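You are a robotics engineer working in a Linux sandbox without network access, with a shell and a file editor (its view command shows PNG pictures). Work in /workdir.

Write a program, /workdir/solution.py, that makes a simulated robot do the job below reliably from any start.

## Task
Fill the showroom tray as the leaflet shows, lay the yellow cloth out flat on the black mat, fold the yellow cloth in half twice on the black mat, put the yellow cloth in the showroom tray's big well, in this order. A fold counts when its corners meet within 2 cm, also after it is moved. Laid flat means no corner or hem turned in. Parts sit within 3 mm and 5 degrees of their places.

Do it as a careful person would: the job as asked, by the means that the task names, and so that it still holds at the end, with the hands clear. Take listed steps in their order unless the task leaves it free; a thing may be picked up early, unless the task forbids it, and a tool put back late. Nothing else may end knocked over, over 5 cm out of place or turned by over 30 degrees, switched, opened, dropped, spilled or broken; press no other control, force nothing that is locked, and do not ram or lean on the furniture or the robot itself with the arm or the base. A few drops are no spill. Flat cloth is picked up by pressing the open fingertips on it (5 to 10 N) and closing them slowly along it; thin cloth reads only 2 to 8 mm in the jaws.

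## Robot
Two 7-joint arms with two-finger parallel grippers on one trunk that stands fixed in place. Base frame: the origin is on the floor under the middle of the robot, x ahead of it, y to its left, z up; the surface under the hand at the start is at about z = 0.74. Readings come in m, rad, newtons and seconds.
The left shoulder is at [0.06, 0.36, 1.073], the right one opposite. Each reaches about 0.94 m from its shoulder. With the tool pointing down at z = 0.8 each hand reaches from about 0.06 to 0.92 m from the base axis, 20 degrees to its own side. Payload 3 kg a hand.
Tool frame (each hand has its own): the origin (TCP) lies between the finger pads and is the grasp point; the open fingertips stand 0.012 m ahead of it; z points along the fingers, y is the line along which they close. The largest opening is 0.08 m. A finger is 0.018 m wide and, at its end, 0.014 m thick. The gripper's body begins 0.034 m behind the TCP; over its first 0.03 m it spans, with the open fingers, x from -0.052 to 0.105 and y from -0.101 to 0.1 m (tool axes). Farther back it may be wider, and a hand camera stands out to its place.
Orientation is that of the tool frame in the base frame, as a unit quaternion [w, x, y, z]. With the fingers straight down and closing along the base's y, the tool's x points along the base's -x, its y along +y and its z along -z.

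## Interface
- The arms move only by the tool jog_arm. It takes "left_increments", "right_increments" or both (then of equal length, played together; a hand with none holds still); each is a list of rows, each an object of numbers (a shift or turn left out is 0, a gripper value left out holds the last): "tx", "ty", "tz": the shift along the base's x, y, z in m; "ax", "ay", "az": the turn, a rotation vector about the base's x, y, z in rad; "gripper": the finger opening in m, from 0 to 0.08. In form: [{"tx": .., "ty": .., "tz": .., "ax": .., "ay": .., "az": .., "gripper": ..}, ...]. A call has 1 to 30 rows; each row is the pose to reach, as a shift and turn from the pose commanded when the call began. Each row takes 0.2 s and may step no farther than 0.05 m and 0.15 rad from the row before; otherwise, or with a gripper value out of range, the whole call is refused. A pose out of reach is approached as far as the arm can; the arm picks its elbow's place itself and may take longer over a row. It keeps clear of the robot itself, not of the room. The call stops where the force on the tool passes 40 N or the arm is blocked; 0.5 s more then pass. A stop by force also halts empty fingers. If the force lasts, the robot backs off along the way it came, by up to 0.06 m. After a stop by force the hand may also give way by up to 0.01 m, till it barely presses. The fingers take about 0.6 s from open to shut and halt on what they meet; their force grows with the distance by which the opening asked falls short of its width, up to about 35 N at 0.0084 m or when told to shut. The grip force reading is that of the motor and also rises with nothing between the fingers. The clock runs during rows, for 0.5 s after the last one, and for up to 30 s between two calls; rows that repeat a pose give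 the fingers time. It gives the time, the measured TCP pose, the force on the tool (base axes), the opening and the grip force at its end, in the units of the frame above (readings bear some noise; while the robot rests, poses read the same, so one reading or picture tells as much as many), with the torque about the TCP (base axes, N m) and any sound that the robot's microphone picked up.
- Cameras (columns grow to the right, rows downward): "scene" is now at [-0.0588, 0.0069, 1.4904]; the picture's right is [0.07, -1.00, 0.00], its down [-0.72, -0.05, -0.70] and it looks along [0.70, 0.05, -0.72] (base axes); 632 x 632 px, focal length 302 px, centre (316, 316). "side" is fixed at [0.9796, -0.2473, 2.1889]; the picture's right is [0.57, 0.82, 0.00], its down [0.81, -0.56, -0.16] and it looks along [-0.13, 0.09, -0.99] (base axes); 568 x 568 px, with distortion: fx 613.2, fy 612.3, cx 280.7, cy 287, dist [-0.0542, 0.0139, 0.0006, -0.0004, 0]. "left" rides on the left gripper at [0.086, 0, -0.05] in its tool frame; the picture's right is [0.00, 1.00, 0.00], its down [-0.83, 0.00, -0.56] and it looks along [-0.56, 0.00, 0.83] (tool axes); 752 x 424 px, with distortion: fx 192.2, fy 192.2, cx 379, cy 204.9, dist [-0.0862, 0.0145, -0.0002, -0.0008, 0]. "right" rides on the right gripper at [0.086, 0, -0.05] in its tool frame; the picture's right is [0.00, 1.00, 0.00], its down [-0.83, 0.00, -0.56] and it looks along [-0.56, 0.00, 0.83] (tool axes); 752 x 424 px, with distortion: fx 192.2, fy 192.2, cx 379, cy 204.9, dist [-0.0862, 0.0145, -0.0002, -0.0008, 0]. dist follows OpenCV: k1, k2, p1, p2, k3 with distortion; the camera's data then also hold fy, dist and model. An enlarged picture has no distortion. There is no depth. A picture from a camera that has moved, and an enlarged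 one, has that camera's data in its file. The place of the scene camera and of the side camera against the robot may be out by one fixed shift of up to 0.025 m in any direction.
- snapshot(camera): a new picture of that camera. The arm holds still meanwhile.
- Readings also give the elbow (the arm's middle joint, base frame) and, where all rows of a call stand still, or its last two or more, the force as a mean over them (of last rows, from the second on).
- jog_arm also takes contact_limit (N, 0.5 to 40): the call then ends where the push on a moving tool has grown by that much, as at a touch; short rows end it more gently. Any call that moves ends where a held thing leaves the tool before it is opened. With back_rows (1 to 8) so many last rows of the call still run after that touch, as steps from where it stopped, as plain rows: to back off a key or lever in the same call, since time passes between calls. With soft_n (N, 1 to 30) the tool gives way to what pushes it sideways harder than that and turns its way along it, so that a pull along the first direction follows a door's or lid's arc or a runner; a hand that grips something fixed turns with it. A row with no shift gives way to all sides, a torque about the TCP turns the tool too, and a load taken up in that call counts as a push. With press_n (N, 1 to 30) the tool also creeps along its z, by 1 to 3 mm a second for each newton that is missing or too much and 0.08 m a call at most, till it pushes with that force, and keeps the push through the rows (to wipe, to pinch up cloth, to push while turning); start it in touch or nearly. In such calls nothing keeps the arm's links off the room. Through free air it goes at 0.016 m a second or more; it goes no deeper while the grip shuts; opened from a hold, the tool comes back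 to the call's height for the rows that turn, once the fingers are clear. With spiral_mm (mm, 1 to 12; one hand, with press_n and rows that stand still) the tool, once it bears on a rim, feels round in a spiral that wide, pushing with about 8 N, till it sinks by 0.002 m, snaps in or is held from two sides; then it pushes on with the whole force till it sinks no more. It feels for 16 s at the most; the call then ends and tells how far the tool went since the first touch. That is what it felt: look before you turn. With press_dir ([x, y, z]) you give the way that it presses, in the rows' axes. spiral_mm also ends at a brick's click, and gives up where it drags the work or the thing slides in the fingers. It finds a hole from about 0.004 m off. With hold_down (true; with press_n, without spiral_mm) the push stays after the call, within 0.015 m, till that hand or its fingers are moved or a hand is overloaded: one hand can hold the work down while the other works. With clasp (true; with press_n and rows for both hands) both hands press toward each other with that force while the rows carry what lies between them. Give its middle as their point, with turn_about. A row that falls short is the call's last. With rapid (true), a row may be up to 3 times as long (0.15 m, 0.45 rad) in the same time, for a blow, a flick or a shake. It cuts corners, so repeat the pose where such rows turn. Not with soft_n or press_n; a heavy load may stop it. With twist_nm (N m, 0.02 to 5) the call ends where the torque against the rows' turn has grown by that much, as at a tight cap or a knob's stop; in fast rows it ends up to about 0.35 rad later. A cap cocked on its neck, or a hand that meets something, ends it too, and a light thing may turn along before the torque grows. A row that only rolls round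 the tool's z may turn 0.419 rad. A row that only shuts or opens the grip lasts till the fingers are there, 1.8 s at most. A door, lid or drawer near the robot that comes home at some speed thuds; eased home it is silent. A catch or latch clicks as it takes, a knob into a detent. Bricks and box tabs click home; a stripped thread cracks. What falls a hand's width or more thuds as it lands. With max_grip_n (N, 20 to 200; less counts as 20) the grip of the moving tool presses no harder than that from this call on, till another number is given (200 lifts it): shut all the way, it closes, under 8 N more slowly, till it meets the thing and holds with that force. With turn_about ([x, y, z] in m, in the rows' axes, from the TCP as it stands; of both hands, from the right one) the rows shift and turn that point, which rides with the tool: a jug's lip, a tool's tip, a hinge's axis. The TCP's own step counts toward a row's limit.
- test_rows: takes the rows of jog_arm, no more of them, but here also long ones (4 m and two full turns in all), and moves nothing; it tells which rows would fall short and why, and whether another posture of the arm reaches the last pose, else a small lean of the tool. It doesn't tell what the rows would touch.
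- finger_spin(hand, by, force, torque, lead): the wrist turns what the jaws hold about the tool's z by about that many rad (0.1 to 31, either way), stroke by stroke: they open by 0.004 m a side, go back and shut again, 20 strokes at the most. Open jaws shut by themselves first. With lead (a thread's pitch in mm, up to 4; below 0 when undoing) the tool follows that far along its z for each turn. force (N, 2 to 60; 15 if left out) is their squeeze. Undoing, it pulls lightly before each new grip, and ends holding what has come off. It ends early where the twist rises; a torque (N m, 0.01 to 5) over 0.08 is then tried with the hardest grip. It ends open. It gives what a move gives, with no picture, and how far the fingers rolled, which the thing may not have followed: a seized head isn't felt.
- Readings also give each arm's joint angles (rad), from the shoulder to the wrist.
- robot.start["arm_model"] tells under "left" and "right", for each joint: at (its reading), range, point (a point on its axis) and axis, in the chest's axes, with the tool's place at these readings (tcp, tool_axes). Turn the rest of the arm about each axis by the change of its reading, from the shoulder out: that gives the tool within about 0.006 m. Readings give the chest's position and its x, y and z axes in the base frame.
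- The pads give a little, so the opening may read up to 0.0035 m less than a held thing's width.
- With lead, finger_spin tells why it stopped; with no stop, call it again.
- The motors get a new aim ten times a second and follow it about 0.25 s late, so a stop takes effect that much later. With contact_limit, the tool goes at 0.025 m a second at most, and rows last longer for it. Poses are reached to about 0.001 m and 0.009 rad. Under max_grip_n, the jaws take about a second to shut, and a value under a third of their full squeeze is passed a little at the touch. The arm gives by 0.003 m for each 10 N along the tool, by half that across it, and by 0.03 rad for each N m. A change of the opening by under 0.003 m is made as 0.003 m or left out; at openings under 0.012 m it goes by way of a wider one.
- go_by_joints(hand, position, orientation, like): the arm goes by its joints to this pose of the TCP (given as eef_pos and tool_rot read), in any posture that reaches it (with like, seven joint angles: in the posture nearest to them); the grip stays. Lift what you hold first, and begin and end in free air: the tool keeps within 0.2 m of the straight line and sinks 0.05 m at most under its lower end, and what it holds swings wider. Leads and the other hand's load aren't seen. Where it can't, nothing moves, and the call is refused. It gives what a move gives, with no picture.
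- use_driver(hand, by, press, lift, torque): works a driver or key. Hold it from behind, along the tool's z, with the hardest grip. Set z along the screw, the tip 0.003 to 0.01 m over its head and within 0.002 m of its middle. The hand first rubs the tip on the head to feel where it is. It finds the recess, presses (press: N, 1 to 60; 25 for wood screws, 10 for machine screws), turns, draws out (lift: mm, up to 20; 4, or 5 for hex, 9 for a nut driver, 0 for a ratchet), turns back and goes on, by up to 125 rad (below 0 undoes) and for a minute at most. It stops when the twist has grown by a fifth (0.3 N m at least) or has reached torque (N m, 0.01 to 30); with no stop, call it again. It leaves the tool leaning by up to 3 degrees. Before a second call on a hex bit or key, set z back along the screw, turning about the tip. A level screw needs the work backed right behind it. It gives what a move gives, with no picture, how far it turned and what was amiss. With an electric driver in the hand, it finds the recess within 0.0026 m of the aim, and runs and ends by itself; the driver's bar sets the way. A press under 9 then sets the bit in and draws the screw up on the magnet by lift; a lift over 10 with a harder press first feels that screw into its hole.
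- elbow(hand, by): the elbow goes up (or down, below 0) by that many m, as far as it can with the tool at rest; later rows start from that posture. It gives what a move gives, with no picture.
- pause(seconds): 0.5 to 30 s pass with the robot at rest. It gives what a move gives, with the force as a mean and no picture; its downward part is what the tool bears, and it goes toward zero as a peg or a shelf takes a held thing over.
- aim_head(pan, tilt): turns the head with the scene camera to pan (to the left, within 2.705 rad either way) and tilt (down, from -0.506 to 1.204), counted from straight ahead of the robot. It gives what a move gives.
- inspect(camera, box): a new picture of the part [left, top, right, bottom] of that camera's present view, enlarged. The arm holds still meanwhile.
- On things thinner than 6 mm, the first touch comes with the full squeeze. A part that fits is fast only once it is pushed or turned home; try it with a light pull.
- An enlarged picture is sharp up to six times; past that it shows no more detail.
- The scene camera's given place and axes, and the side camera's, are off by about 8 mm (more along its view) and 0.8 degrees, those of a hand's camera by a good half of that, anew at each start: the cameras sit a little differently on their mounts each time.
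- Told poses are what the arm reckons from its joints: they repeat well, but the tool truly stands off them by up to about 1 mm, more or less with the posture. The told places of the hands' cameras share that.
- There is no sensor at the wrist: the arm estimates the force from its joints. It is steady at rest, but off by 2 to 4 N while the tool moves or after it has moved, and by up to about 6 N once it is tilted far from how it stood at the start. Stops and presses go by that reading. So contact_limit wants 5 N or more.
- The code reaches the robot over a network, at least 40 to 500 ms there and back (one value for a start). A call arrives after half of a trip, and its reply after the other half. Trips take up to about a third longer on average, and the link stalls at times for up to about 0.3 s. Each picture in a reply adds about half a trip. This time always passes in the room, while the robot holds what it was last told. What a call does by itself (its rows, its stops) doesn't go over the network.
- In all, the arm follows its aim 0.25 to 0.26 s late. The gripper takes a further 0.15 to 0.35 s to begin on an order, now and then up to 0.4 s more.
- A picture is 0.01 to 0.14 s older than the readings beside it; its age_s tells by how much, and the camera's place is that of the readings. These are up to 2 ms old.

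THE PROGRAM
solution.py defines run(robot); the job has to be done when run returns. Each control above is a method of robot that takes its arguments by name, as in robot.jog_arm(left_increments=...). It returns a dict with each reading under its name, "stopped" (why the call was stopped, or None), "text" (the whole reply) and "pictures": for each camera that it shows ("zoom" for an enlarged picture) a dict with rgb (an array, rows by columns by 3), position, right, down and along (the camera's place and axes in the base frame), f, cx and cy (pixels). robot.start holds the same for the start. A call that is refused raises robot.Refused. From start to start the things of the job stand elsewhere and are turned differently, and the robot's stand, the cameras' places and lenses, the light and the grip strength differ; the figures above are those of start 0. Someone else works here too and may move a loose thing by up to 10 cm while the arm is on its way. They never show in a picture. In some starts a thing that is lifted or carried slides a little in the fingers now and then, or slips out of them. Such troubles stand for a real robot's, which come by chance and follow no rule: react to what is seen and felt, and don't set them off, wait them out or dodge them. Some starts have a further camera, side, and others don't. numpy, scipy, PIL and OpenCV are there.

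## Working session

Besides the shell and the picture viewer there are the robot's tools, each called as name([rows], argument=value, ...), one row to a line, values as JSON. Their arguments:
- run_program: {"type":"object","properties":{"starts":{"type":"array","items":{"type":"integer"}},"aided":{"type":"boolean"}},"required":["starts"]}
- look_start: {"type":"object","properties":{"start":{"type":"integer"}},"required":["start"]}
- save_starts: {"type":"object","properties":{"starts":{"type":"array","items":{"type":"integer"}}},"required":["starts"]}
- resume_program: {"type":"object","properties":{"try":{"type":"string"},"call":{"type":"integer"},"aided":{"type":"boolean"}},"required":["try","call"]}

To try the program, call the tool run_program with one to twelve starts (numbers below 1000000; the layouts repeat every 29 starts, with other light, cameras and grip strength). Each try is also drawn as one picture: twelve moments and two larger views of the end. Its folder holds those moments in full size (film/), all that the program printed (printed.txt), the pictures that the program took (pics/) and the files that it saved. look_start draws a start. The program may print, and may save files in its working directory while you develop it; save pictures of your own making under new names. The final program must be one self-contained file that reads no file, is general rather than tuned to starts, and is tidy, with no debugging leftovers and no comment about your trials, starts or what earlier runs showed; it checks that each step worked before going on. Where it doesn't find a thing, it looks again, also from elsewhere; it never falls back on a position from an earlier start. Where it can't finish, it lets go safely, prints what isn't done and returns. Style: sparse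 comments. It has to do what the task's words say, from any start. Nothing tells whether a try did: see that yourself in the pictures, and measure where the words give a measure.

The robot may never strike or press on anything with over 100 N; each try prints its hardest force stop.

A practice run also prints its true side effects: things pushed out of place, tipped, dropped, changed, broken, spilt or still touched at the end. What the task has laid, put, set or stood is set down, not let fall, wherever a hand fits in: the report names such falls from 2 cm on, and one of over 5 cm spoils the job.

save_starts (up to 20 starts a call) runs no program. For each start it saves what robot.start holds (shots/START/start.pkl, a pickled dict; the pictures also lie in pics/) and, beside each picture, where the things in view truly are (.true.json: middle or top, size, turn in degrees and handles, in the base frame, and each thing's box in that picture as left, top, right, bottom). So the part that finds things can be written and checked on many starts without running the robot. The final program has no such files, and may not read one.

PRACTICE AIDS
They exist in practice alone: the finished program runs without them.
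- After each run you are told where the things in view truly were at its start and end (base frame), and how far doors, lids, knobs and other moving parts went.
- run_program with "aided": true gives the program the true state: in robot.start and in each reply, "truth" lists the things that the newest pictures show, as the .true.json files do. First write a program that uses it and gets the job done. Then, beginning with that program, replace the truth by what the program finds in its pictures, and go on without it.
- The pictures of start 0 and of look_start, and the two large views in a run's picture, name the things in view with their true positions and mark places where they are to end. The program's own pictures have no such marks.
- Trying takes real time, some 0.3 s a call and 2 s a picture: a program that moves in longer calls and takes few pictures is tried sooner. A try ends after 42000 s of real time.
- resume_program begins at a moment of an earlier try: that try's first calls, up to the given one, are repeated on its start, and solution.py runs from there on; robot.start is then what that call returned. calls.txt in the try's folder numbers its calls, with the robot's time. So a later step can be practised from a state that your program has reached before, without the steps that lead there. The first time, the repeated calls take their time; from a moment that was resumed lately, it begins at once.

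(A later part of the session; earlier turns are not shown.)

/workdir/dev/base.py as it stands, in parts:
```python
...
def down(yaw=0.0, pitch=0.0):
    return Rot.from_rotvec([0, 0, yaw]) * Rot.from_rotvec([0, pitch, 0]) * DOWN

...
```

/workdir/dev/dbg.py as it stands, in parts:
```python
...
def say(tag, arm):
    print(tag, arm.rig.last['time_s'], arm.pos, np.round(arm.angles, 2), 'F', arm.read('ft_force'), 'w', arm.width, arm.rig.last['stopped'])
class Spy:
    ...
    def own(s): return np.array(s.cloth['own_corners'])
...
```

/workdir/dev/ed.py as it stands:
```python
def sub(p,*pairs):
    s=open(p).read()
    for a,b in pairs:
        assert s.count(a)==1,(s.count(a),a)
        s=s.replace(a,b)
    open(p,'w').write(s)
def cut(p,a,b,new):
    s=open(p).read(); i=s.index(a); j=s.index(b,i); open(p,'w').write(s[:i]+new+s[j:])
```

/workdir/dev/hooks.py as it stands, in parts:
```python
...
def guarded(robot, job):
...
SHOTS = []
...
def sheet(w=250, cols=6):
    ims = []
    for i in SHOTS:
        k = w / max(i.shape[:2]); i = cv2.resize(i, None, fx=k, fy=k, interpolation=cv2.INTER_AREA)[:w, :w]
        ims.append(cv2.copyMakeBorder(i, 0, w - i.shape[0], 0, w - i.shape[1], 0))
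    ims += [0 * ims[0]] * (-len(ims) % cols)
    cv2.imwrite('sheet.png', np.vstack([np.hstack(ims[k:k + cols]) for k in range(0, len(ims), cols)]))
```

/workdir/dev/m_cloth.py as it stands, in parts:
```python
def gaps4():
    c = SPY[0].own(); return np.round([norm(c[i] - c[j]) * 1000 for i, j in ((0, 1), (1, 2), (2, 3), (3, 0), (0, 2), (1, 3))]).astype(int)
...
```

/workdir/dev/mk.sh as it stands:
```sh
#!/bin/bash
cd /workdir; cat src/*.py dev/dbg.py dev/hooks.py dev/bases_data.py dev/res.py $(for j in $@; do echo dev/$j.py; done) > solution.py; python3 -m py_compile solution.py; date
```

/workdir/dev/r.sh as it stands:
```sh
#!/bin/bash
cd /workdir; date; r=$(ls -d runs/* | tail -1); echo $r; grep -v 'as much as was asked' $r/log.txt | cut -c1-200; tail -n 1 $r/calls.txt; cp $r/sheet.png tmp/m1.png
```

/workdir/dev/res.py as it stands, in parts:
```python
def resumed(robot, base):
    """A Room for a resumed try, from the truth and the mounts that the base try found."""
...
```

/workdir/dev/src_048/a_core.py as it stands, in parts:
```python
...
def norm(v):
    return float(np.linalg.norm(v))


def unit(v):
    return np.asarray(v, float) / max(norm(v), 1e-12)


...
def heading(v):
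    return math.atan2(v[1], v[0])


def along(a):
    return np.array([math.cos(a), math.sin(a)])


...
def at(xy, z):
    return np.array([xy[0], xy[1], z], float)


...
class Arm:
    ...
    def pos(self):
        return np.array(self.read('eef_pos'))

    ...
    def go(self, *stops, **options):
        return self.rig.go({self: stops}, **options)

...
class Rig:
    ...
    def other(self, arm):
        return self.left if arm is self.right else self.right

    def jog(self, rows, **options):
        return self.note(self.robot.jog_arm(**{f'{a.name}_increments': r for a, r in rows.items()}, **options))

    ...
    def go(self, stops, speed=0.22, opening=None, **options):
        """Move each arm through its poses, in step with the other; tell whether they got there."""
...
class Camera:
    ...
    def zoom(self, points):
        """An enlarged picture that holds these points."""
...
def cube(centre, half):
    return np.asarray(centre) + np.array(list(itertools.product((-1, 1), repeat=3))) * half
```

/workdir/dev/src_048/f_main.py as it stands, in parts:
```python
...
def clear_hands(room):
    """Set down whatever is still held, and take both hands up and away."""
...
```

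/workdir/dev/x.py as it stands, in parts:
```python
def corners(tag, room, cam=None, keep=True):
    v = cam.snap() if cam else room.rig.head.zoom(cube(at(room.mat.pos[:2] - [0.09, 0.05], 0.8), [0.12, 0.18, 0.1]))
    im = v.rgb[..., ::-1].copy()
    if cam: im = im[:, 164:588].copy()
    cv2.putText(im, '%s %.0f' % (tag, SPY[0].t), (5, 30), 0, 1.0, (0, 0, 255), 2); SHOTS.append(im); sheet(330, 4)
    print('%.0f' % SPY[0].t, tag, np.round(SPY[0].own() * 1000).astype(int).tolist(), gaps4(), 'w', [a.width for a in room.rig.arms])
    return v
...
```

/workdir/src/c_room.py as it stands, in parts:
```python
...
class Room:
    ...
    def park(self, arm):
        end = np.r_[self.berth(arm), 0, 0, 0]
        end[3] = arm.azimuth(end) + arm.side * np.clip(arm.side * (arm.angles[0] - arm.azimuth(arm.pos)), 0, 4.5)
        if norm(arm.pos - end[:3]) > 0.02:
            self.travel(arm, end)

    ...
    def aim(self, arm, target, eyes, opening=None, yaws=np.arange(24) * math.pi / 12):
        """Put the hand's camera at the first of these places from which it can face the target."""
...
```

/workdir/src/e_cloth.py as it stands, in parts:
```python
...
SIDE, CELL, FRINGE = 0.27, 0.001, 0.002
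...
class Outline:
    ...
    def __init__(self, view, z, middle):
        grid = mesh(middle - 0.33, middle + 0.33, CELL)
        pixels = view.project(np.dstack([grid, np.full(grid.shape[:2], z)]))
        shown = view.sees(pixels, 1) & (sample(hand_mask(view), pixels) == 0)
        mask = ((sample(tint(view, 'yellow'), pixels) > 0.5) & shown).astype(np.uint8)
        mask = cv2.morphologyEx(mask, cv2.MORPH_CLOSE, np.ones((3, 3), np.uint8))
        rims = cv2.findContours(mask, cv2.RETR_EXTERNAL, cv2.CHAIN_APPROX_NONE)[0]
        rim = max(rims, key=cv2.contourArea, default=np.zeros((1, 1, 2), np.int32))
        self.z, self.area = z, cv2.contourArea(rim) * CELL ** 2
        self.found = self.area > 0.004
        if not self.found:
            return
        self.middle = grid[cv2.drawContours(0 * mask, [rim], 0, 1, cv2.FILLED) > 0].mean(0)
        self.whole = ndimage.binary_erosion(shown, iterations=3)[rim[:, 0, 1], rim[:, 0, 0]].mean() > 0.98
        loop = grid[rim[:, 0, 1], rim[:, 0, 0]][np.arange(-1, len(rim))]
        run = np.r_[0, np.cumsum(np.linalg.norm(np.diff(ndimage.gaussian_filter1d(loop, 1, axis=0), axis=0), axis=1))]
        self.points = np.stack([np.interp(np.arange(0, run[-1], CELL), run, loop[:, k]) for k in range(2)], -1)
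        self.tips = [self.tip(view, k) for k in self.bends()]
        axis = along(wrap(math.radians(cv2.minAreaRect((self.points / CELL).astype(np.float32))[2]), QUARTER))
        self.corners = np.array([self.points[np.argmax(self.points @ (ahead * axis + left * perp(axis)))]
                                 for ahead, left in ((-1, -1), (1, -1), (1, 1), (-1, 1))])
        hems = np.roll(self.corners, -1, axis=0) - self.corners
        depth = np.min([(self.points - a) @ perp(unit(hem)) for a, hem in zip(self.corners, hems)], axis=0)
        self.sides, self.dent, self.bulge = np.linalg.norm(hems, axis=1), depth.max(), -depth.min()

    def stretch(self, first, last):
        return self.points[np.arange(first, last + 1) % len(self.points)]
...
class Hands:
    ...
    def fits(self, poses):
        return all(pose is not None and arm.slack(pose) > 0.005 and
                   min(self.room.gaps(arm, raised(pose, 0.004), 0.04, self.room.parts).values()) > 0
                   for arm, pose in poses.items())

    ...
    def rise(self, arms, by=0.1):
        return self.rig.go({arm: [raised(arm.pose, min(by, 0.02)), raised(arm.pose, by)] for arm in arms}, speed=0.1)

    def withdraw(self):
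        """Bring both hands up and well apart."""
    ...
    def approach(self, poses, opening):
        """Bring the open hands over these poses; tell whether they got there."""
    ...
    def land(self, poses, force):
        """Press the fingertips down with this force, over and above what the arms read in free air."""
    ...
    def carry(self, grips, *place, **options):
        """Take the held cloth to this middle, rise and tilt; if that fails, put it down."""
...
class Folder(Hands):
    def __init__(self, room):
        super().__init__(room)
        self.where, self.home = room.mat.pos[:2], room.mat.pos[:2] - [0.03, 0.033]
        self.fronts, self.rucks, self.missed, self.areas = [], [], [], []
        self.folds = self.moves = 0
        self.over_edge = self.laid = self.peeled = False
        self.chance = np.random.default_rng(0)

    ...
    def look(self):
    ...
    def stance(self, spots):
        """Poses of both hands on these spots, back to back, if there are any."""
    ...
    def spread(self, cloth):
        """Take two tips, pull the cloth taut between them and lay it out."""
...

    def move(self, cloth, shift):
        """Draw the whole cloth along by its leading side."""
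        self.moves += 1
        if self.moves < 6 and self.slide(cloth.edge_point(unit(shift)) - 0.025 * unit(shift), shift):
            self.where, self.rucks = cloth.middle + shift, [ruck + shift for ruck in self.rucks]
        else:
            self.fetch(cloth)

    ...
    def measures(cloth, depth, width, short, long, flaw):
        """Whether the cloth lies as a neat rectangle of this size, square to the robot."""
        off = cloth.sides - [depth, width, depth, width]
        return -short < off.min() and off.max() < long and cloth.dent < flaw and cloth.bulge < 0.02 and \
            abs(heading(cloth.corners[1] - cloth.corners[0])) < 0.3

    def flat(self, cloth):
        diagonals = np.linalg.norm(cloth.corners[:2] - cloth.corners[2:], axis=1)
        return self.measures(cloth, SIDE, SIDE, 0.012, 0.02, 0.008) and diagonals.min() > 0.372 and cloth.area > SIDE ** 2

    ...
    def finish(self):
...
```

```bash
cd /workdir && sed -n 420,560p src/e_cloth.py && cat src/f_main.py && cat dev/m_cloth.py dev/k2.py dev/res.py dev/hooks.py dev/dbg.py
```

```text
        middles = (far_left + near_left) / 2, (far_right + near_right) / 2
        poses = {}
        for arm, middle in zip(self.rig.arms, middles):
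            spot = cloth.edge_point(arm.side * across, middle) - arm.side * 0.008 * across
            spot += perp(across) * ((middle - spot) @ perp(across))
            poses[arm] = self.toe(arm, spot, heading(arm.side * across), (0, -0.15, -0.3, -0.35))
        if not self.fits(poses):
            return self.move(cloth, self.home - 0.025 * AHEAD - cloth.middle)
        if not self.pinch(poses):
            return None
        middle, grips = self.grips(poses)
        end = np.array([self.room.mat.pos[0] - MAT.half[0] + 0.02, self.home[1]])
        square = {arm: (arm.side * norm(offset) * LEFT, np.array([arm.side * QUARTER, angles[1], 0]))
                  for arm, (offset, angles) in grips.items()}
        self.folds, self.moves, self.where = 1, 0, end + 0.07 * AHEAD
        self.laid = self.peeled = False
        if self.carry(grips, middle, 0.145, speed=0.12) and self.lay(square, end, -AHEAD, SIDE / 2, 0.3):
            self.let_go(poses)
        return None

    def peel(self, edge, ahead):
        """Draw the upper hem back with one fingertip while the other holds the cloth down."""
        arm = self.rig.left
        poses = {arm: self.toe(arm, edge - 0.043 * ahead, heading(ahead) + QUARTER, (0,))}
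        if not (self.fits(poses) and self.approach(poses, 0.052) and self.land(poses, 5.5)):
            return False
        self.press(poses, (0.048, 0.044, 0.04, 0.035, 0.03, 0.03, 0.03), ahead / 2)
        return self.rise(poses)

    def fold_again(self, cloth):
        """Lift the strip by the middles of its fold and of its lower hem, and lay it down doubled."""
        left, right = self.rig.arms
        near_right, far_right, far_left, near_left = cloth.corners
        ahead = -perp(unit(far_left + near_left - far_right - near_right))
        middle, yaw = cloth.corners.mean(0), heading(ahead)
        if not self.peeled:
            self.peeled = self.peel(cloth.edge_point(ahead, middle), ahead)
            cloth = self.look()
        hem, fold = cloth.edge_point(ahead, middle), cloth.edge_point(-ahead, middle)
        for skew in (0, 0.15, 0.3):
            poses = {left: self.toe(left, hem - 0.003 * ahead, yaw, (-0.3, -0.15)),
                     right: self.toe(right, fold + (0.004 + 0.027 * skew) * ahead, yaw + skew, (0.5, 0.65))}
            if self.fits(poses):
                break
        self.moves += 1
        if self.moves > 4 or not self.fits(poses):
            self.folds = self.moves = 0
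        if not (self.folds and self.peeled and self.pinch(poses)):
            return
        middle, grips = self.grips(poses)
        if not self.carry(grips, middle, 0.035, speed=0.1):
            return
        view, under = left.camera.snap(), hem - lattice(np.linspace(0.008, 0.024, 5), (-0.004, 0, 0.004)) @ [ahead, perp(ahead)]
        lying = sample(tint(view, 'yellow'), view.project(np.c_[under, np.full(len(under), self.surface)])).mean()
        note('under', view, lying)
        if lying > 0.1:
            self.peeled = False
            if self.carry(grips, middle, 0.009, speed=0.05):
                self.let_go(poses)
            return
        end = np.array([middle[0], max(0.135, self.room.mat.pos[1] - MAT.half[1] + 0.012)])
        self.folds, self.moves, self.where = 2, 0, end + 0.07 * LEFT
        if self.carry(grips, middle, 0.145, speed=0.1) and \
                self.lay(grips, end, -perp(ahead), SIDE / 2, 0.2, min(0.085, 0.225 - end[1])):
            self.let_go(poses)

    def stow(self, cloth):
        """Roll the packet's folded edge up between the fingertips, and lay it out in the big well."""
        arm, tray = self.rig.right, self.room.tray
        near_right, far_right, far_left, near_left = cloth.corners
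        inward, way = unit(far_left + near_left - far_right - near_right), -along(tray.yaw)
        poses = {arm: self.toe(arm, cloth.edge_point(-inward) + 0.008 * inward, heading(inward) + QUARTER, (0, -0.15, -0.3))}
        if not self.fits(poses):
            return self.move(cloth, 0.03 * unit(arm.shoulder[:2] - cloth.middle))
        if not self.pinch(poses, drift=-inward / 2):
            return None
        middle, grips = self.grips(poses)
        turned = {arm: (0 * way, np.array([arm.angles[0] + wrap(heading(way) - heading(-inward)), 0, 0]))}
        end, floor, self.where = tray.pos[:2] + 0.052 * way, tray.pos[2] - self.surface, tray.pos[:2]
        stops = (0.175, 0.16, 0.12), (0.16, 0.125, 0.08), (0.04, 0.03, 0.08), (0, 0.012, 0.06)
        if self.carry(grips, middle, 0.17, speed=0.07) and \
                all(self.carry(turned, end - back * way, floor + rise, 0.2 * at(perp(way), 0), speed=speed)
                    for back, rise, speed in stops):
            self.let_go(poses)
        return None

    # -- the whole

    @staticmethod
    def measures(cloth, depth, width, short, long, flaw):
        """Whether the cloth lies as a neat rectangle of this size, square to the robot."""
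        off = cloth.sides - [depth, width, depth, width]
        return -short < off.min() and off.max() < long and cloth.dent < flaw and cloth.bulge < 0.02 and \
            abs(heading(cloth.corners[1] - cloth.corners[0])) < 0.3

    def flat(self, cloth):
        diagonals = np.linalg.norm(cloth.corners[:2] - cloth.corners[2:], axis=1)
        return self.measures(cloth, SIDE, SIDE, 0.012, 0.02, 0.008) and diagonals.min() > 0.372 and cloth.area > SIDE ** 2

    def on_mat(self, cloth):
        return self.room.off_mat(cloth.points).max() < 0.008 * bool(self.folds)

    def in_well(self, cloth):
        tray = self.room.tray
        return rim_distance((cloth.points - tray.pos[:2]) @ tray.rot[:2, :2], (0.087, 0.089), 0).max() < 0.006

    def finish(self):
        for _ in range(100):
            cloth = self.look()
            if self.folds == 2 and self.measures(cloth, SIDE / 2, SIDE / 2, 0.025, 0.025, 0.03):
                if self.in_well(cloth):
                    return
                if self.on_mat(cloth):
                    self.stow(cloth)
                    continue
            if self.folds and self.measures(cloth, SIDE / 2, SIDE, 0.015, 0.015, 0.015) and self.on_mat(cloth):
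                self.fold_again(cloth)
                continue
            self.folds, self.laid = 0, self.flat(cloth) and (self.laid or self.on_mat(cloth))
            if self.room.off_tray(cloth.points).min() < 0:
                self.fetch(cloth)
            elif cloth.points[:, 0].min() < self.front + 0.004:
                self.move(cloth, max(0.06, self.home[0] + SIDE / 2 - cloth.edge_point(AHEAD)[0]) * AHEAD)
            elif not self.flat(cloth):
                self.spread(cloth)
            elif not self.laid:
                self.move(cloth, self.home - cloth.middle)
            else:
                self.fold_once(cloth)
        raise Trouble('the cloth would not come right')


# ---------------------------------------------------------------- the job

def fill_tray(room):
    room.find_tray()
    room.find_leaflet()
    missing = room.survey(STOCK)
    if missing:
        raise Trouble('not all parts were found')
    room.calibrate()
    room.find_mat()
    Filler(room).fill()


def fold_cloth(room):
    Folder(room).finish()


def clear_hands(room):
    """Set down whatever is still held, and take both hands up and away."""
    for arm in room.rig.arms:
        if arm.opening == 0:
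            arm.go(level(arm.pose, room.table + TIP), speed=0.025, contact_limit=7)
            arm.grip(min(arm.width + 0.012, 0.08))
        if arm.pos[2] < room.table + 0.15:
            arm.go(level(arm.pose, room.table + 0.16), speed=0.1)
    for arm in room.rig.arms * bool(room.tray):
        room.park(arm)


def run(robot):
    room = Room(Rig(robot))
    left = ['fill the showroom tray', 'lay the cloth flat, fold it twice and put it in the big well']
    try:
        for step in (fill_tray, fold_cloth):
            step(room)
            left.pop(0)
    except (Trouble, robot.Refused) as trouble:
        print(f"Not done: {'; '.join(left)} ({trouble})")
    clear_hands(room)

def gaps4():
    c = SPY[0].own(); return np.round([norm(c[i] - c[j]) * 1000 for i, j in ((0, 1), (1, 2), (2, 3), (3, 0), (0, 2), (1, 3))]).astype(int)
_note = note
def note(tag, *a):
    if tag == 'look':
        o, F = a; c = SPY[0].cloth
        print('%.0f' % SPY[0].t, 'LOOK f%d' % F.folds, '%.0f%%' % (o.area / 0.000729), 'at', np.round(o.middle * 1000).astype(int), 'sides', np.round(o.sides * 1000).astype(int), 'diag', np.round(np.linalg.norm(o.corners[:2] - o.corners[2:], axis=1) * 1000).astype(int), 'dent %.0f bulge %.0f' % (o.dent * 1000, o.bulge * 1000), '| open', c['lies_open'], 'gaps', gaps4(), 'top', c['top_z'])
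        top('%d' % SPY[0].t, o); STUCK.append(SPY[0].t)
        if len(STUCK) > 3 and STUCK[-1] == STUCK[-3]: raise Trouble('stuck')
        if len(STUCK) >= LIMIT[0]: raise Trouble('limit')
    elif tag == 'hanging':
        SHOTS.append(a[0].rgb[..., ::-1].copy()); sheet()
    elif tag == 'under':
        SHOTS.append(a[0].rgb[:, 164:588, ::-1].copy()); sheet(); print('    under %.2f' % a[1], gaps4())
    elif tag == 'landed':
        LAND.append('%.0f:' % a[0] + ','.join('%.1f/%.1f' % (arm.read('ft_force')[2], 1000 * (arm.pos[2] - p[2])) for arm, p in a[1].items()))
    elif tag == 'pinched':
        print('    pinched', *a, '|', *LAND); LAND.clear()
    else: _note(tag, *a)
def wrapped(name):
    plain = getattr(Folder, name)
    def f(self, *a, **k):
        print('%.0f' % SPY[0].t, ' >', name, *[np.round(x, 3) for x in a if isinstance(x, np.ndarray)]); r = plain(self, *a, **k)
        if STOP and name == STOP[0]: self.look(); raise Trouble('stop')
        return r
    setattr(Folder, name, f)
LAND = []; LIMIT = [22]; STOP = []; STUCK = []
for _n in ('spread', 'move', 'fetch', 'fold_once', 'fold_again', 'stow'): wrapped(_n)

def job(robot):
    rig = Rig(robot); room = Room(rig); fill_tray(room)
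    print('%.0f' % SPY[0].t, 'TRAY FILLED')
    pickle.dump(dict(start={k: robot.start[k] for k in ('arm_model', 'chest position')}, cams={c.name: (c.mount.tolist(), c.gain.tolist()) for c in (rig.head, rig.left.camera, rig.right.camera)},
                     well=room.tray.pos.tolist(), leaflet=[v.tolist() for v in room.leaflet]), open('base.pkl', 'wb'))
    F = Folder(room)
    try: F.finish()
    finally: print('front', F.front, 'mat', room.mat.pos)
    clear_hands(room); return 'done'
def run(robot): guarded(robot, job)

def resumed(robot, base):
    """A Room for a resumed try, from the truth and the mounts that the base try found."""
    import os
    first = pickle.load(open('/workdir/shots/%d/start.pkl' % (base % 29), 'rb')) if False else None
    for k, v in BASES[base]['start'].items(): robot.start.setdefault(k, v)
    robot.start.setdefault('pictures', {})
    rig = Rig(robot); room = Room(rig); B = BASES[base]
    for arm in rig.arms:
        j = arm.read('joint angles'); want = arm.azimuth(arm.pos) + arm.side * (j[6] + math.pi)
        arm.angles[0] = want + wrap(arm.angles[0] - want)
    for cam in (rig.head, rig.left.camera, rig.right.camera):
        cam.mount, cam.gain = map(np.array, B['cams'][cam.name])
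    well = np.array(B['well']); room.tray = Thing(tray_kind([]), None, well); room.mat = Thing(MAT, None, well + [0.092, 0.575, -0.006])
    room.leaflet = np.array(B['leaflet'][0]), np.array(B['leaflet'][1])
    room.parts = [Thing(PACK, 'red', well, 0)]
    room.parts = [g for step in Filler(room).steps for g in step]
    for p in room.parts: p.placed = p
    return room

VIEWS = []; SPY = []
def _hook(name):
    plain = getattr(Camera, name)
    def f(self, *a, **k):
        v = plain(self, *a, **k)
        import inspect as _i
        VIEWS.append((_i.stack()[1].function + '/' + _i.stack()[2].function + '@%.0f' % SPY[0].t, pack_view(v, SPY[0].things)))
        return v
    setattr(Camera, name, f)
_hook('snap'); _hook('zoom')
def true_of(part):
    c = [t for t in SPY[0].things if t['name'].endswith(part.kind.name) and (part.colour not in ORDER or t['name'].startswith(part.colour))]
    return min(c, key=lambda t: norm(np.array(t['centre']) - part.pos)) if c else None
def vs(part):
    t = true_of(part)
    if not t: return 'no truth s%.2f' % part.support
    return 'err %s yaw %.0f tilt %.0f/%s s%.2f' % (np.round((part.pos - t['centre']) * 1000, 1), 0 if part.kind.round else math.degrees(wrap(part.yaw - math.radians(t['yaw']))), math.degrees(math.acos(min(1, part.rot[2, 2]))), t.get('tilt'), part.support)
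def note(tag, *a):
    t = '%.0f' % SPY[0].t
    if tag == 'move':
        m = a[0]
        print(t, 'MOVE', m.arm.name, m.part, m.part.pos[:2], 'yaw %.1f' % m.hands[0][1][3], 'pitch', m.hands[0][1][4], m.hands[1][1][4], '->', m.hands[1][1][:4])
    elif tag == 'in hand':
        print(t, '  hand: shift', np.round((a[1].pos - a[0].pos) @ a[2].rot * 1000, 1), vs(a[1]), 'w', a[2].width, 'TRUE slide', true_of(a[0]) and np.round((true_of(a[0])['centre'] - a[0].pos) * 1000))
    elif tag == 'tray':
        w = [x for x in SPY[0].things if 'well' in x['name']]
        print(t, '  TRAY seen-old', np.round((a[0].pos - a[1].pos) * 1000, 1), 'yaw', round(a[0].yaw, 4), round(a[1].yaw, 4), 's%.2f' % a[0].support, 'seen-true', w and np.round((a[0].pos - w[0]['top']) * 1000, 1))
    elif tag == 'check':
        print(t, '  check', a[0], np.round(np.array(mismatch(*a)) * [1000, 57], 1), vs(a[0]))
    elif tag == 'set down':
        tr = true_of(a[0])
        print(t, '  down:', np.round(np.array(a[2]) * [1000, 57], 1), vs(a[0]), 'true-goal', tr and np.round((tr['centre'] - a[1].pos) * 1000, 1), tr and tr['yaw'])
    else:
        print(t, ' ', tag, *a)
def guarded(robot, job):
    import sys, traceback
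    robot = Spy(robot); SPY.append(robot); out = sys.stdout; sys.stdout = open('log.txt', 'w', buffering=1); end = 'ok'
    try:
        end = job(robot)
    except Exception as e:
        traceback.print_exc(file=sys.stdout); end = repr(e)[:200]
    sys.stdout = out; print(end)
    pickle.dump(VIEWS, open('views.pkl', 'wb'))
SHOTS = []
def shot(tag, room, c=None):
    c = room.mat.pos * [1, 0.5, 1] + [0, 0, 0.08] if c is None else c
    v = room.rig.head.zoom(cube(c, [0.2, 0.3, 0.14])); im = v.rgb[..., ::-1].copy()
    cv2.putText(im, '%s %.0f' % (tag, SPY[0].t), (5, 30), 0, 1.0, (0, 0, 255), 2); SHOTS.append(im); sheet()
    print('%.0f' % SPY[0].t, tag, np.round(SPY[0].own() * 1000).astype(int).tolist(), SPY[0].cloth['lies_open'], 'w', [a.width for a in room.rig.arms])
def top(tag, o, v=None):
    v = v or LAST[0]; c = o.middle; g = mesh(c - 0.22, c + 0.22, 0.0007)[::-1, ::-1]
    im = sample(v.rgb, v.project(np.dstack([g, np.full(g.shape[:2], 0.744)])))[..., ::-1].copy()
    f = lambda p: (int((c[1] + 0.22 - p[1]) / 0.0007), int((c[0] + 0.22 - p[0]) / 0.0007))
    for t in o.tips: cv2.line(im, f(t.pos), f(t.pos - 0.015 * t.inward), (0, 0, 255), 2); cv2.putText(im, '%.0f' % (t.merit * 10), f(t.pos - 0.025 * t.inward), 0, 0.7, (0, 0, 255), 2)
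    for k, p in enumerate(SPY[0].own()): cv2.circle(im, f(p), 7, (255, 0, 0), 2)
    cv2.putText(im, '%s %.0f%%' % (tag, 100 * o.area / 0.0729), (5, 30), 0, 1.0, (0, 0, 255), 2); SHOTS.append(im); sheet()
LAST = [None]
_oi = Outline.__init__
def _oi2(self, view, *a, **k): LAST[0] = view; _oi(self, view, *a, **k)
Outline.__init__ = _oi2
def sheet(w=250, cols=6):
    ims = []
    for i in SHOTS:
        k = w / max(i.shape[:2]); i = cv2.resize(i, None, fx=k, fy=k, interpolation=cv2.INTER_AREA)[:w, :w]
        ims.append(cv2.copyMakeBorder(i, 0, w - i.shape[0], 0, w - i.shape[1], 0))
    ims += [0 * ims[0]] * (-len(ims) % cols)
    cv2.imwrite('sheet.png', np.vstack([np.hstack(ims[k:k + cols]) for k in range(0, len(ims), cols)]))


# ---- practice helpers
import pickle
np.set_printoptions(precision=4, suppress=True, linewidth=170)
def truth(reply, name):
    return [t for t in reply.get('truth', []) if name in t['name']]
def say(tag, arm):
    print(tag, arm.rig.last['time_s'], arm.pos, np.round(arm.angles, 2), 'F', arm.read('ft_force'), 'w', arm.width, arm.rig.last['stopped'])
class Spy:
    """Keeps the newest truth."""
    def __init__(s, robot):
        s._r = robot; s.cloth = None; s.things = []; s.t = 0
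        s._see(robot.start)
    def _see(s, r):
        if isinstance(r, dict) and r.get('time_s'): s.t = r['time_s']
        if isinstance(r, dict) and r.get('truth') and r.get('pictures'):
            s.things = r['truth']
            c = truth(r, 'cloth')
            if c: s.cloth = c[0]
    def __getattr__(s, k):
        v = getattr(s._r, k)
        if k in ('start', 'Refused'): return v
        def f(**kw):
            r = v(**kw); s._see(r)
            if k in ('jog_arm', 'go_by_joints', 'elbow'):
                ex = [l for l in r['text'].split('\n') if not l.startswith(('left_', 'right_', 'time_s', 'chest', 'head pan', 'left joints allow', 'right joints allow', 'stops so far', 'hardest press'))]
                if ex: print('   [%s]' % r['time_s'], ' | '.join(ex)[:300])
            return r
        return f
    def own(s): return np.array(s.cloth['own_corners'])
    def tell(s, tag): print(tag, s.cloth['own_corners'], s.cloth['lies_open'], s.cloth['top_z'])
def pack_view(v, things=None):
    d = {k: x for k, x in vars(v).items() if k not in ('camera', 'tints', 'rgb', 'hidden')}
    d['png'] = cv2.imencode('.png', v.rgb)[1]; d['name'] = v.camera.name; d['mount'] = v.camera.mount.copy(); d['gain'] = v.camera.gain.copy(); d['things'] = things
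    return d
```

resume_program(try="048_start141", call=690, aided=true)

```text
start 141: the program ran to its end; ended at 1486 s after 39 calls; force stops 0; side effects: none; picture: runs/051_start141/film.png
truly, at the start (base frame, m): small cleaner bottle middle [0.7, -0.139, 0.78], turned -57.0 degrees; round watch charger middle [0.719, -0.221, 0.746], turned -172.0 degrees; green watch head middle [0.711, -0.277, 0.745], turned -95.0 degrees; green strap pack middle [0.725, -0.078, 0.772], turned 103.0 degrees; round watch charger middle [0.537, -0.004, 0.748], turned 60.0 degrees; purple watch head middle [0.797, -0.142, 0.745], turned 11.0 degrees; purple strap pack middle [0.798, -0.236, 0.772], turned -89.0 degrees; round watch charger middle [0.656, -0.08, 0.746], turned -99.0 degrees; orange watch head middle [0.641, -0.168, 0.745], turned 11.0 degrees; orange strap pack middle [0.593, -0.121, 0.772], turned -97.0 degrees; round watch charger middle [0.864, -0.276, 0.746], turned -86.0 degrees; red watch head middle [0.534, -0.091, 0.745], turned 121.0 degrees; red strap pack middle [0.627, -0.306, 0.772], turned 40.0 degrees; yellow cloth middle [0.773, 0.19, 0.761], its own corners [[0.734, 0.28, 0.743], [0.747, 0.196, 0.743], [0.785, 0.069, 0.743], [0.702, 0.177, 0.755]], 26% lying open; black mat top [0.73, 0.14, 0.742], turned -90.0 degrees; showroom tray's big well top [0.638, -0.435, 0.748], turned -90.0 degrees
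truly, at the end (base frame, m): small cleaner bottle middle [0.848, -0.575, 0.788], turned -57.0 degrees; round watch charger middle [0.848, -0.475, 0.754], turned -172.0 degrees; green watch head middle [0.77, -0.383, 0.753], turned -90.0 degrees; green strap pack middle [0.574, -0.571, 0.78], turned 90.0 degrees; round watch charger middle [0.848, -0.375, 0.754], turned 59.0 degrees; purple watch head middle [0.77, -0.444, 0.753], turned -89.0 degrees; purple strap pack middle [0.618, -0.571, 0.78], turned -90.0 degrees; round watch charger middle [0.848, -0.525, 0.754], turned -144.0 degrees; orange watch head middle [0.77, -0.506, 0.753], turned -90.0 degrees; orange strap pack middle [0.662, -0.571, 0.78], turned -90.0 degrees; round watch charger middle [0.847, -0.425, 0.754], turned -131.0 degrees; red watch head middle [0.77, -0.568, 0.753], turned -89.0 degrees; red strap pack middle [0.706, -0.57, 0.78], turned 90.0 degrees; yellow cloth middle [0.612, 0.018, 0.74], its own corners [[0.729, -0.119, 0.745], [0.754, 0.144, 0.743], [0.497, 0.161, 0.717], [0.492, -0.087, 0.717]], 87% lying open; black mat top [0.73, 0.14, 0.742], turned -90.0 degrees; showroom tray's big well top [0.638, -0.435, 0.748], turned -90.0 degrees
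None
```

```bash
cd /workdir && dev/r.sh
```

```text
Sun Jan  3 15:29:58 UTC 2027
runs/051_start141
1418 LOOK f0 103% at [698  94] sides [244 271 271 277] diag [366 385] dent 3 bulge 25 | open 0.97 gaps [269 271 250 245 380 351] top 0.756
1426 before [[818, -49, 748], [842, 219, 743], [572, 241, 746], [576, -9, 756]] [269 271 250 245 380 351] 0.756
1431 before [[818, -49, 748], [842, 219, 743], [572, 241, 746], [576, -9, 756]] [269 271 250 245 380 351] 0.756
1436 before [[818, -49, 748], [842, 219, 743], [572, 241, 746], [576, -9, 756]] [269 271 250 245 380 351] 0.756
1458 ironed [[772, -88, 746], [798, 180, 743], [530, 204, 743], [527, -51, 753]] [269 269 255 248 379 356] 0.753
1475 ironed [[729, -119, 745], [754, 144, 743], [497, 161, 717], [492, -87, 717]] [264 259 248 241 365 350] 0.749
1485 LOOK f0 90% at [624  21] sides [224 265 249 262] diag [354 354] dent 5 bulge 9 | open 0.87 gaps [264 259 248 241 365 350] top 0.749
729 1485.5 s inspect
```

View /workdir/tmp/m1.png

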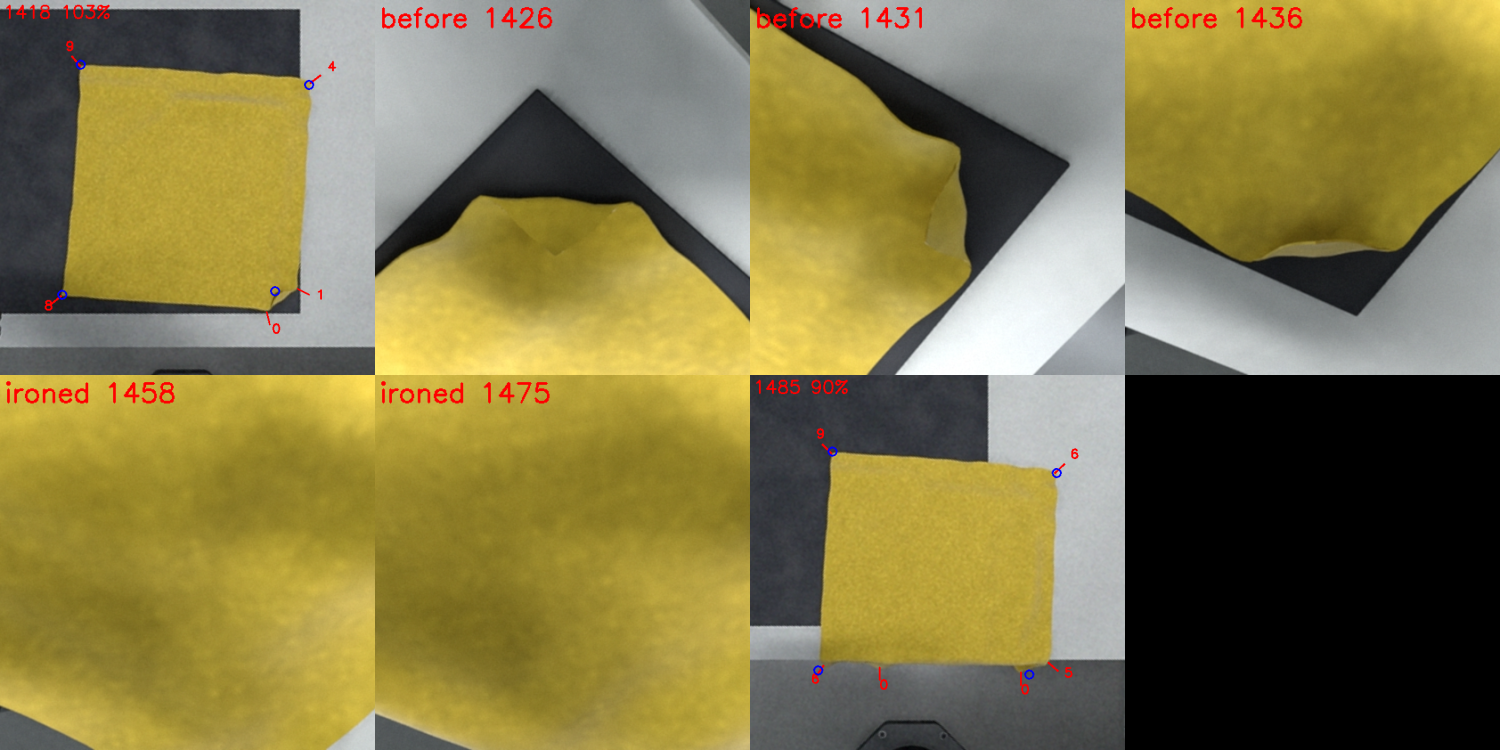

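```bash
cd /workdir && cat > dev/z.py <<'EOF'

def peek(tag, F, arm, spot, yaw, half=0.04):
    room = F.room; t = at(spot, F.surface); F.withdraw(); room.park(F.rig.other(arm))
    room.aim(arm, t, [t + at(0.1 * along(yaw), 0.15), t + [0, 0, 0.17]], 0.08)
    v = arm.camera.zoom(cube(t, [half, half, 0.005])); im = v.rgb[..., ::-1].copy(); h, w = im.shape[:2]; im = im[:, (w - h) // 2:(w + h) // 2].copy()
    cv2.putText(im, '%s %.0f' % (tag, SPY[0].t), (5, 30), 0, 1.0, (0, 0, 255), 2); SHOTS.append(im); sheet(375, 4)
    print('%.0f' % SPY[0].t, tag, np.round(SPY[0].own() * 1000).astype(int).tolist(), gaps4(), SPY[0].cloth['top_z'])
def smooth(F, cloth, tip, force, hold):
    way = unit(tip - cloth.middle)
    spots = np.array([tip - 0.2 * way, tip - 0.065 * way]); arms = F.rig.arms
    if way[1] > 0: spots, arms = spots[::-1], arms[::-1]
    poses = F.stance(spots); anchor, hand = arms
    assert F.approach(poses, 0.0) and F.land({anchor: poses[anchor]}, hold)
    F.rig.jog({anchor: [{'tx': 0.0}] * 2}, press_n=F.push, press_dir=[0, 0, -1], hold_down=True)
    assert F.land({hand: poses[hand]}, force)
    for k in range(3):
        hand.go(hand.pose + np.r_[0.025 * way, 0, 0, 0, 0], speed=0.03, press_n=F.push, press_dir=[0, 0, -1])
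        say('hand', hand); say('anchor', anchor)
    F.rise([hand], 0.03); F.rise([anchor], 0.03)
def job(robot):
    room = resumed(robot, 141); F = Folder(room); F.where = F.home; F.fronts = [room.mat.pos[0] - 0.22]
    R = room.rig.right
    for force, hold in ((3, 12), (7, 18)):
        cloth = F.look(); c = cloth.corners; tip = c[1] + c[3] - c[2]; way = unit(tip - c[2])
        smooth(F, cloth, tip, force, hold); peek('smoothed', F, R, tip - 0.03 * way, heading(way) + 1.5)
    F.look(); sheet(375, 4)
def run(robot): guarded(robot, job)
EOF
dev/mk.sh m_cloth z
```

```text
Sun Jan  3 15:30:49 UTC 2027
```

resume_program(try="048_start141", call=690, aided=true)

```text
start 141: the program ran to its end; ended at 1514 s after 48 calls; force stops 0; side effects: none; picture: runs/052_start141/film.png
truly, at the start (base frame, m): small cleaner bottle middle [0.7, -0.139, 0.78], turned -57.0 degrees; round watch charger middle [0.719, -0.221, 0.746], turned -172.0 degrees; green watch head middle [0.711, -0.277, 0.745], turned -95.0 degrees; green strap pack middle [0.725, -0.078, 0.772], turned 103.0 degrees; round watch charger middle [0.537, -0.004, 0.748], turned 60.0 degrees; purple watch head middle [0.797, -0.142, 0.745], turned 11.0 degrees; purple strap pack middle [0.798, -0.236, 0.772], turned -89.0 degrees; round watch charger middle [0.656, -0.08, 0.746], turned -99.0 degrees; orange watch head middle [0.641, -0.168, 0.745], turned 11.0 degrees; orange strap pack middle [0.593, -0.121, 0.772], turned -97.0 degrees; round watch charger middle [0.864, -0.276, 0.746], turned -86.0 degrees; red watch head middle [0.534, -0.091, 0.745], turned 121.0 degrees; red strap pack middle [0.627, -0.306, 0.772], turned 40.0 degrees; yellow cloth middle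 [0.773, 0.19, 0.761], its own corners [[0.734, 0.28, 0.743], [0.747, 0.196, 0.743], [0.785, 0.069, 0.743], [0.702, 0.177, 0.755]], 26% lying open; black mat top [0.73, 0.14, 0.742], turned -90.0 degrees; showroom tray's big well top [0.638, -0.435, 0.748], turned -90.0 degrees
truly, at the end (base frame, m): small cleaner bottle middle [0.848, -0.575, 0.788], turned -57.0 degrees; round watch charger middle [0.848, -0.475, 0.754], turned -172.0 degrees; green watch head middle [0.77, -0.383, 0.753], turned -90.0 degrees; green strap pack middle [0.574, -0.571, 0.78], turned 90.0 degrees; round watch charger middle [0.848, -0.375, 0.754], turned 59.0 degrees; purple watch head middle [0.77, -0.444, 0.753], turned -89.0 degrees; purple strap pack middle [0.618, -0.571, 0.78], turned -90.0 degrees; round watch charger middle [0.848, -0.525, 0.754], turned -144.0 degrees; orange watch head middle [0.77, -0.506, 0.753], turned -90.0 degrees; orange strap pack middle [0.662, -0.571, 0.78], turned -90.0 degrees; round watch charger middle [0.847, -0.425, 0.754], turned -131.0 degrees; red watch head middle [0.77, -0.568, 0.753], turned -89.0 degrees; red strap pack middle [0.706, -0.57, 0.78], turned 90.0 degrees; yellow cloth middle [0.697, 0.089, 0.745], its own corners [[0.807, -0.056, 0.747], [0.836, 0.212, 0.743], [0.564, 0.226, 0.746], [0.56, -0.014, 0.76]], 89% lying open; black mat top [0.73, 0.14, 0.742], turned -90.0 degrees; showroom tray's big well top [0.638, -0.435, 0.748], turned -90.0 degrees
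None
```

```bash
cd /workdir && dev/r.sh
```

```text
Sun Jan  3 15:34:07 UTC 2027
runs/052_start141
1418 LOOK f0 103% at [698  94] sides [245 269 271 277] diag [366 385] dent 3 bulge 25 | open 0.97 gaps [269 271 250 245 380 351] top 0.756
hand 1438.7 [0.5862 0.0055 0.7577] [-2.21 -0.31 -0.  ] F [2.7, 1.9, 2.1] w 0.0 None
anchor 1438.7 [0.7043 0.0962 0.7572] [ 0.93 -0.3  -0.  ] F [-2.4, 0.6, 11.8] w 0.0 None
hand 1440.4 [ 0.5664 -0.0101  0.7577] [-2.21 -0.31 -0.  ] F [4.0, 0.6, 3.1] w 0.0 None
anchor 1440.4 [0.7043 0.0962 0.7572] [ 0.93 -0.3  -0.  ] F [-2.2, 0.6, 11.7] w 0.0 None
hand 1442.2 [ 0.5473 -0.0264  0.7577] [-2.21 -0.31 -0.  ] F [2.7, -0.1, 2.0] w 0.0 None
anchor 1442.2 [0.7043 0.0962 0.7572] [ 0.93 -0.3  -0.  ] F [-2.5, 0.6, 12.1] w 0.0 None
1456 smoothed [[805, -55, 747], [840, 214, 743], [567, 230, 746], [552, -30, 755]] [271 273 261 254 371 378] 0.755
1466 LOOK f0 100% at [696  91] sides [257 271 274 267] diag [381 375] dent 10 bulge 9 | open 0.93 gaps [271 273 261 254 371 378] top 0.755
hand 1485.0 [ 0.5701 -0.0067  0.7578] [-2.22 -0.31  0.  ] F [5.1, 3.1, 7.6] w 0.0 None
anchor 1485.0 [0.6877 0.0826 0.7572] [ 0.92 -0.3  -0.  ] F [-6.3, -0.7, 17.9] w 0.0 None
hand 1486.7 [ 0.5503 -0.0221  0.7577] [-2.22 -0.31  0.01] F [3.9, 3.0, 7.8] w 0.0 None
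anchor 1486.7 [0.6876 0.0825 0.7572] [ 0.92 -0.3  -0.  ] F [-6.1, -0.9, 17.5] w 0.0 None
hand 1488.5 [ 0.5295 -0.0383  0.7549] [-2.22 -0.31  0.01] F [2.7, 0.1, 5.6] w 0.0 None
anchor 1488.5 [0.6877 0.0825 0.7572] [ 0.92 -0.3  -0.  ] F [-6.1, -1.1, 18.0] w 0.0 None
1502 smoothed [[807, -56, 747], [836, 212, 743], [564, 226, 746], [560, -14, 760]] [270 272 240 251 372 357] 0.76
1513 LOOK f0 95% at [699  92] sides [254 269 272 249] diag [363 374] dent 15 bulge 8 | open 0.89 gaps [270 272 240 251 372 357] top 0.76
738 1513.3 s inspect
```

View /workdir/tmp/m1.png

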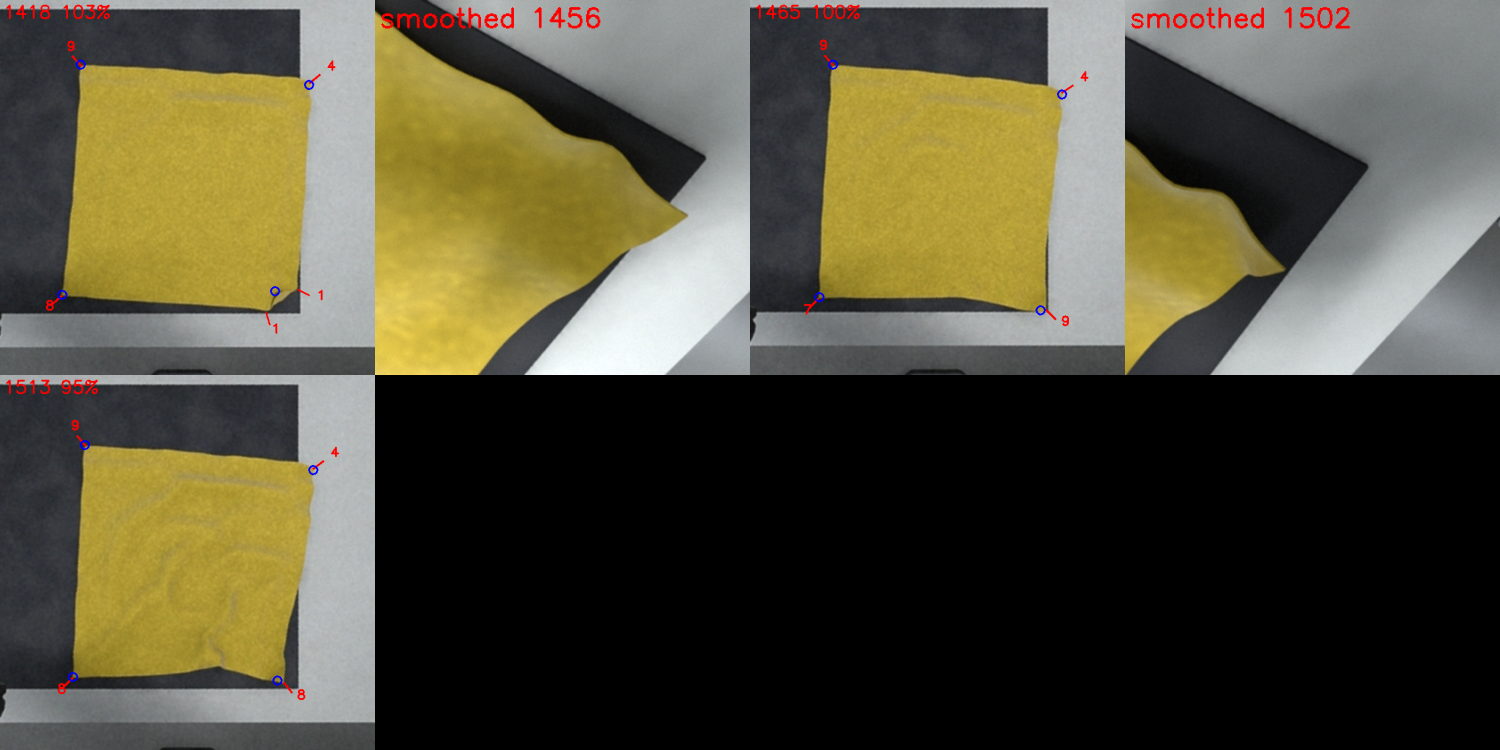

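```bash
cd /workdir && cat > /tmp/p.py <<'EOF'
import sys; sys.path.insert(0, 'dev')
from ed import *
sub('src/e_cloth.py',
('''    def move(self, cloth, shift):
''', '''    def smooth(self, cloth):
        """Stroke a curled corner out while the other hand holds the cloth down."""
        curled = np.argmin(np.linalg.norm(cloth.corners - cloth.middle, axis=1))
        way = unit(cloth.middle - cloth.corners[curled - 2])
        order, stroke = 1 if way[1] < 0 else -1, np.r_[0.075 * way, 0, 0, 0, 0]
        holder, hand = self.rig.arms[::order]
        poses = self.stance((cloth.middle + np.outer((0.005, 0.125), way))[::order])
        if poses is None or not self.fits({hand: poses[hand] + stroke}):
            return self.spread(cloth)
        self.over_edge = False
        if self.approach(poses, 0) and self.land({holder: poses[holder]}, 11):
            self.rig.jog({holder: [{'tx': 0.0}] * 2}, press_n=self.push, press_dir=[0, 0, -1], hold_down=True)
            if self.land({hand: poses[hand]}, 3):
                hand.go(hand.pose + stroke, speed=0.03, press_n=self.push, press_dir=[0, 0, -1])
        for arm in (hand, holder):
            self.rise([arm], 0.04)
        return None

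    def move(self, cloth, shift):
'''),
('''            elif not self.flat(cloth):
                self.spread(cloth)
''', '''            elif self.over_edge and cloth.area > 0.95 * SIDE ** 2 and cloth.diagonals.min() < 0.372:
                self.smooth(cloth)
            elif not self.flat(cloth):
                self.spread(cloth)
'''),
('''        diagonals = np.linalg.norm(cloth.corners[:2] - cloth.corners[2:], axis=1)
        return self.measures(cloth, SIDE, SIDE, 0.012, 0.02, 0.008) and diagonals.min() > 0.372 and cloth.area > SIDE ** 2
''', '''        return self.measures(cloth, SIDE, SIDE, 0.012, 0.02, 0.008) and cloth.diagonals.min() > 0.372 and cloth.area > SIDE ** 2
'''),
('''depth.max(), -depth.min()
''', '''depth.max(), -depth.min()
        self.diagonals = np.linalg.norm(self.corners[:2] - self.corners[2:], axis=1)
'''),
('''        self.laid = self.peeled = False
        if self.carry(grips, middle, 0.145''', '''        self.over_edge = self.laid = self.peeled = False
        if self.carry(grips, middle, 0.145'''))
EOF
python3 /tmp/p.py && sed -i "s/'spread', 'move'/'spread', 'smooth', 'move'/; s/LIMIT = \[22\]/LIMIT = [32]/" dev/m_cloth.py && cat > dev/z.py <<'EOF'

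def job(robot):
    room = resumed(robot, 141); F = Folder(room); F.where = F.home; F.fronts = [room.mat.pos[0] - 0.22]; F.over_edge = True
    LIMIT[0] = 14
    F.finish(); clear_hands(room); return 'done'
def run(robot): guarded(robot, job)
EOF
dev/mk.sh m_cloth z
```

```text
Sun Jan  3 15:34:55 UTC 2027
```

resume_program(try="048_start141", call=690, aided=true)

```text
start 141: the program ran to its end; ended at 1958 s after 226 calls; force stops 0; side effects: none; picture: runs/053_start141/film.png
truly, at the start (base frame, m): small cleaner bottle middle [0.7, -0.139, 0.78], turned -57.0 degrees; round watch charger middle [0.719, -0.221, 0.746], turned -172.0 degrees; green watch head middle [0.711, -0.277, 0.745], turned -95.0 degrees; green strap pack middle [0.725, -0.078, 0.772], turned 103.0 degrees; round watch charger middle [0.537, -0.004, 0.748], turned 60.0 degrees; purple watch head middle [0.797, -0.142, 0.745], turned 11.0 degrees; purple strap pack middle [0.798, -0.236, 0.772], turned -89.0 degrees; round watch charger middle [0.656, -0.08, 0.746], turned -99.0 degrees; orange watch head middle [0.641, -0.168, 0.745], turned 11.0 degrees; orange strap pack middle [0.593, -0.121, 0.772], turned -97.0 degrees; round watch charger middle [0.864, -0.276, 0.746], turned -86.0 degrees; red watch head middle [0.534, -0.091, 0.745], turned 121.0 degrees; red strap pack middle [0.627, -0.306, 0.772], turned 40.0 degrees; yellow cloth middle [0.773, 0.19, 0.761], its own corners [[0.734, 0.28, 0.743], [0.747, 0.196, 0.743], [0.785, 0.069, 0.743], [0.702, 0.177, 0.755]], 26% lying open; black mat top [0.73, 0.14, 0.742], turned -90.0 degrees; showroom tray's big well top [0.638, -0.435, 0.748], turned -90.0 degrees
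truly, at the end (base frame, m): small cleaner bottle middle [0.848, -0.575, 0.788], turned -57.0 degrees; round watch charger middle [0.848, -0.475, 0.754], turned -172.0 degrees; green watch head middle [0.77, -0.383, 0.753], turned -90.0 degrees; green strap pack middle [0.574, -0.571, 0.78], turned 90.0 degrees; round watch charger middle [0.848, -0.375, 0.754], turned 59.0 degrees; purple watch head middle [0.77, -0.445, 0.753], turned -89.0 degrees; purple strap pack middle [0.618, -0.571, 0.78], turned -90.0 degrees; round watch charger middle [0.848, -0.526, 0.754], turned -144.0 degrees; orange watch head middle [0.77, -0.506, 0.753], turned -90.0 degrees; orange strap pack middle [0.662, -0.571, 0.78], turned -90.0 degrees; round watch charger middle [0.848, -0.425, 0.754], turned -131.0 degrees; red watch head middle [0.77, -0.568, 0.753], turned -89.0 degrees; red strap pack middle [0.706, -0.57, 0.78], turned 90.0 degrees; yellow cloth middle [0.631, 0.107, 0.746], its own corners [[0.692, -0.03, 0.743], [0.693, -0.028, 0.747], [0.687, 0.243, 0.75], [0.692, 0.24, 0.743]], 48% lying open; black mat top [0.73, 0.14, 0.742], turned -90.0 degrees; showroom tray's big well top [0.638, -0.435, 0.748], turned -90.0 degrees
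Trouble('limit')
```

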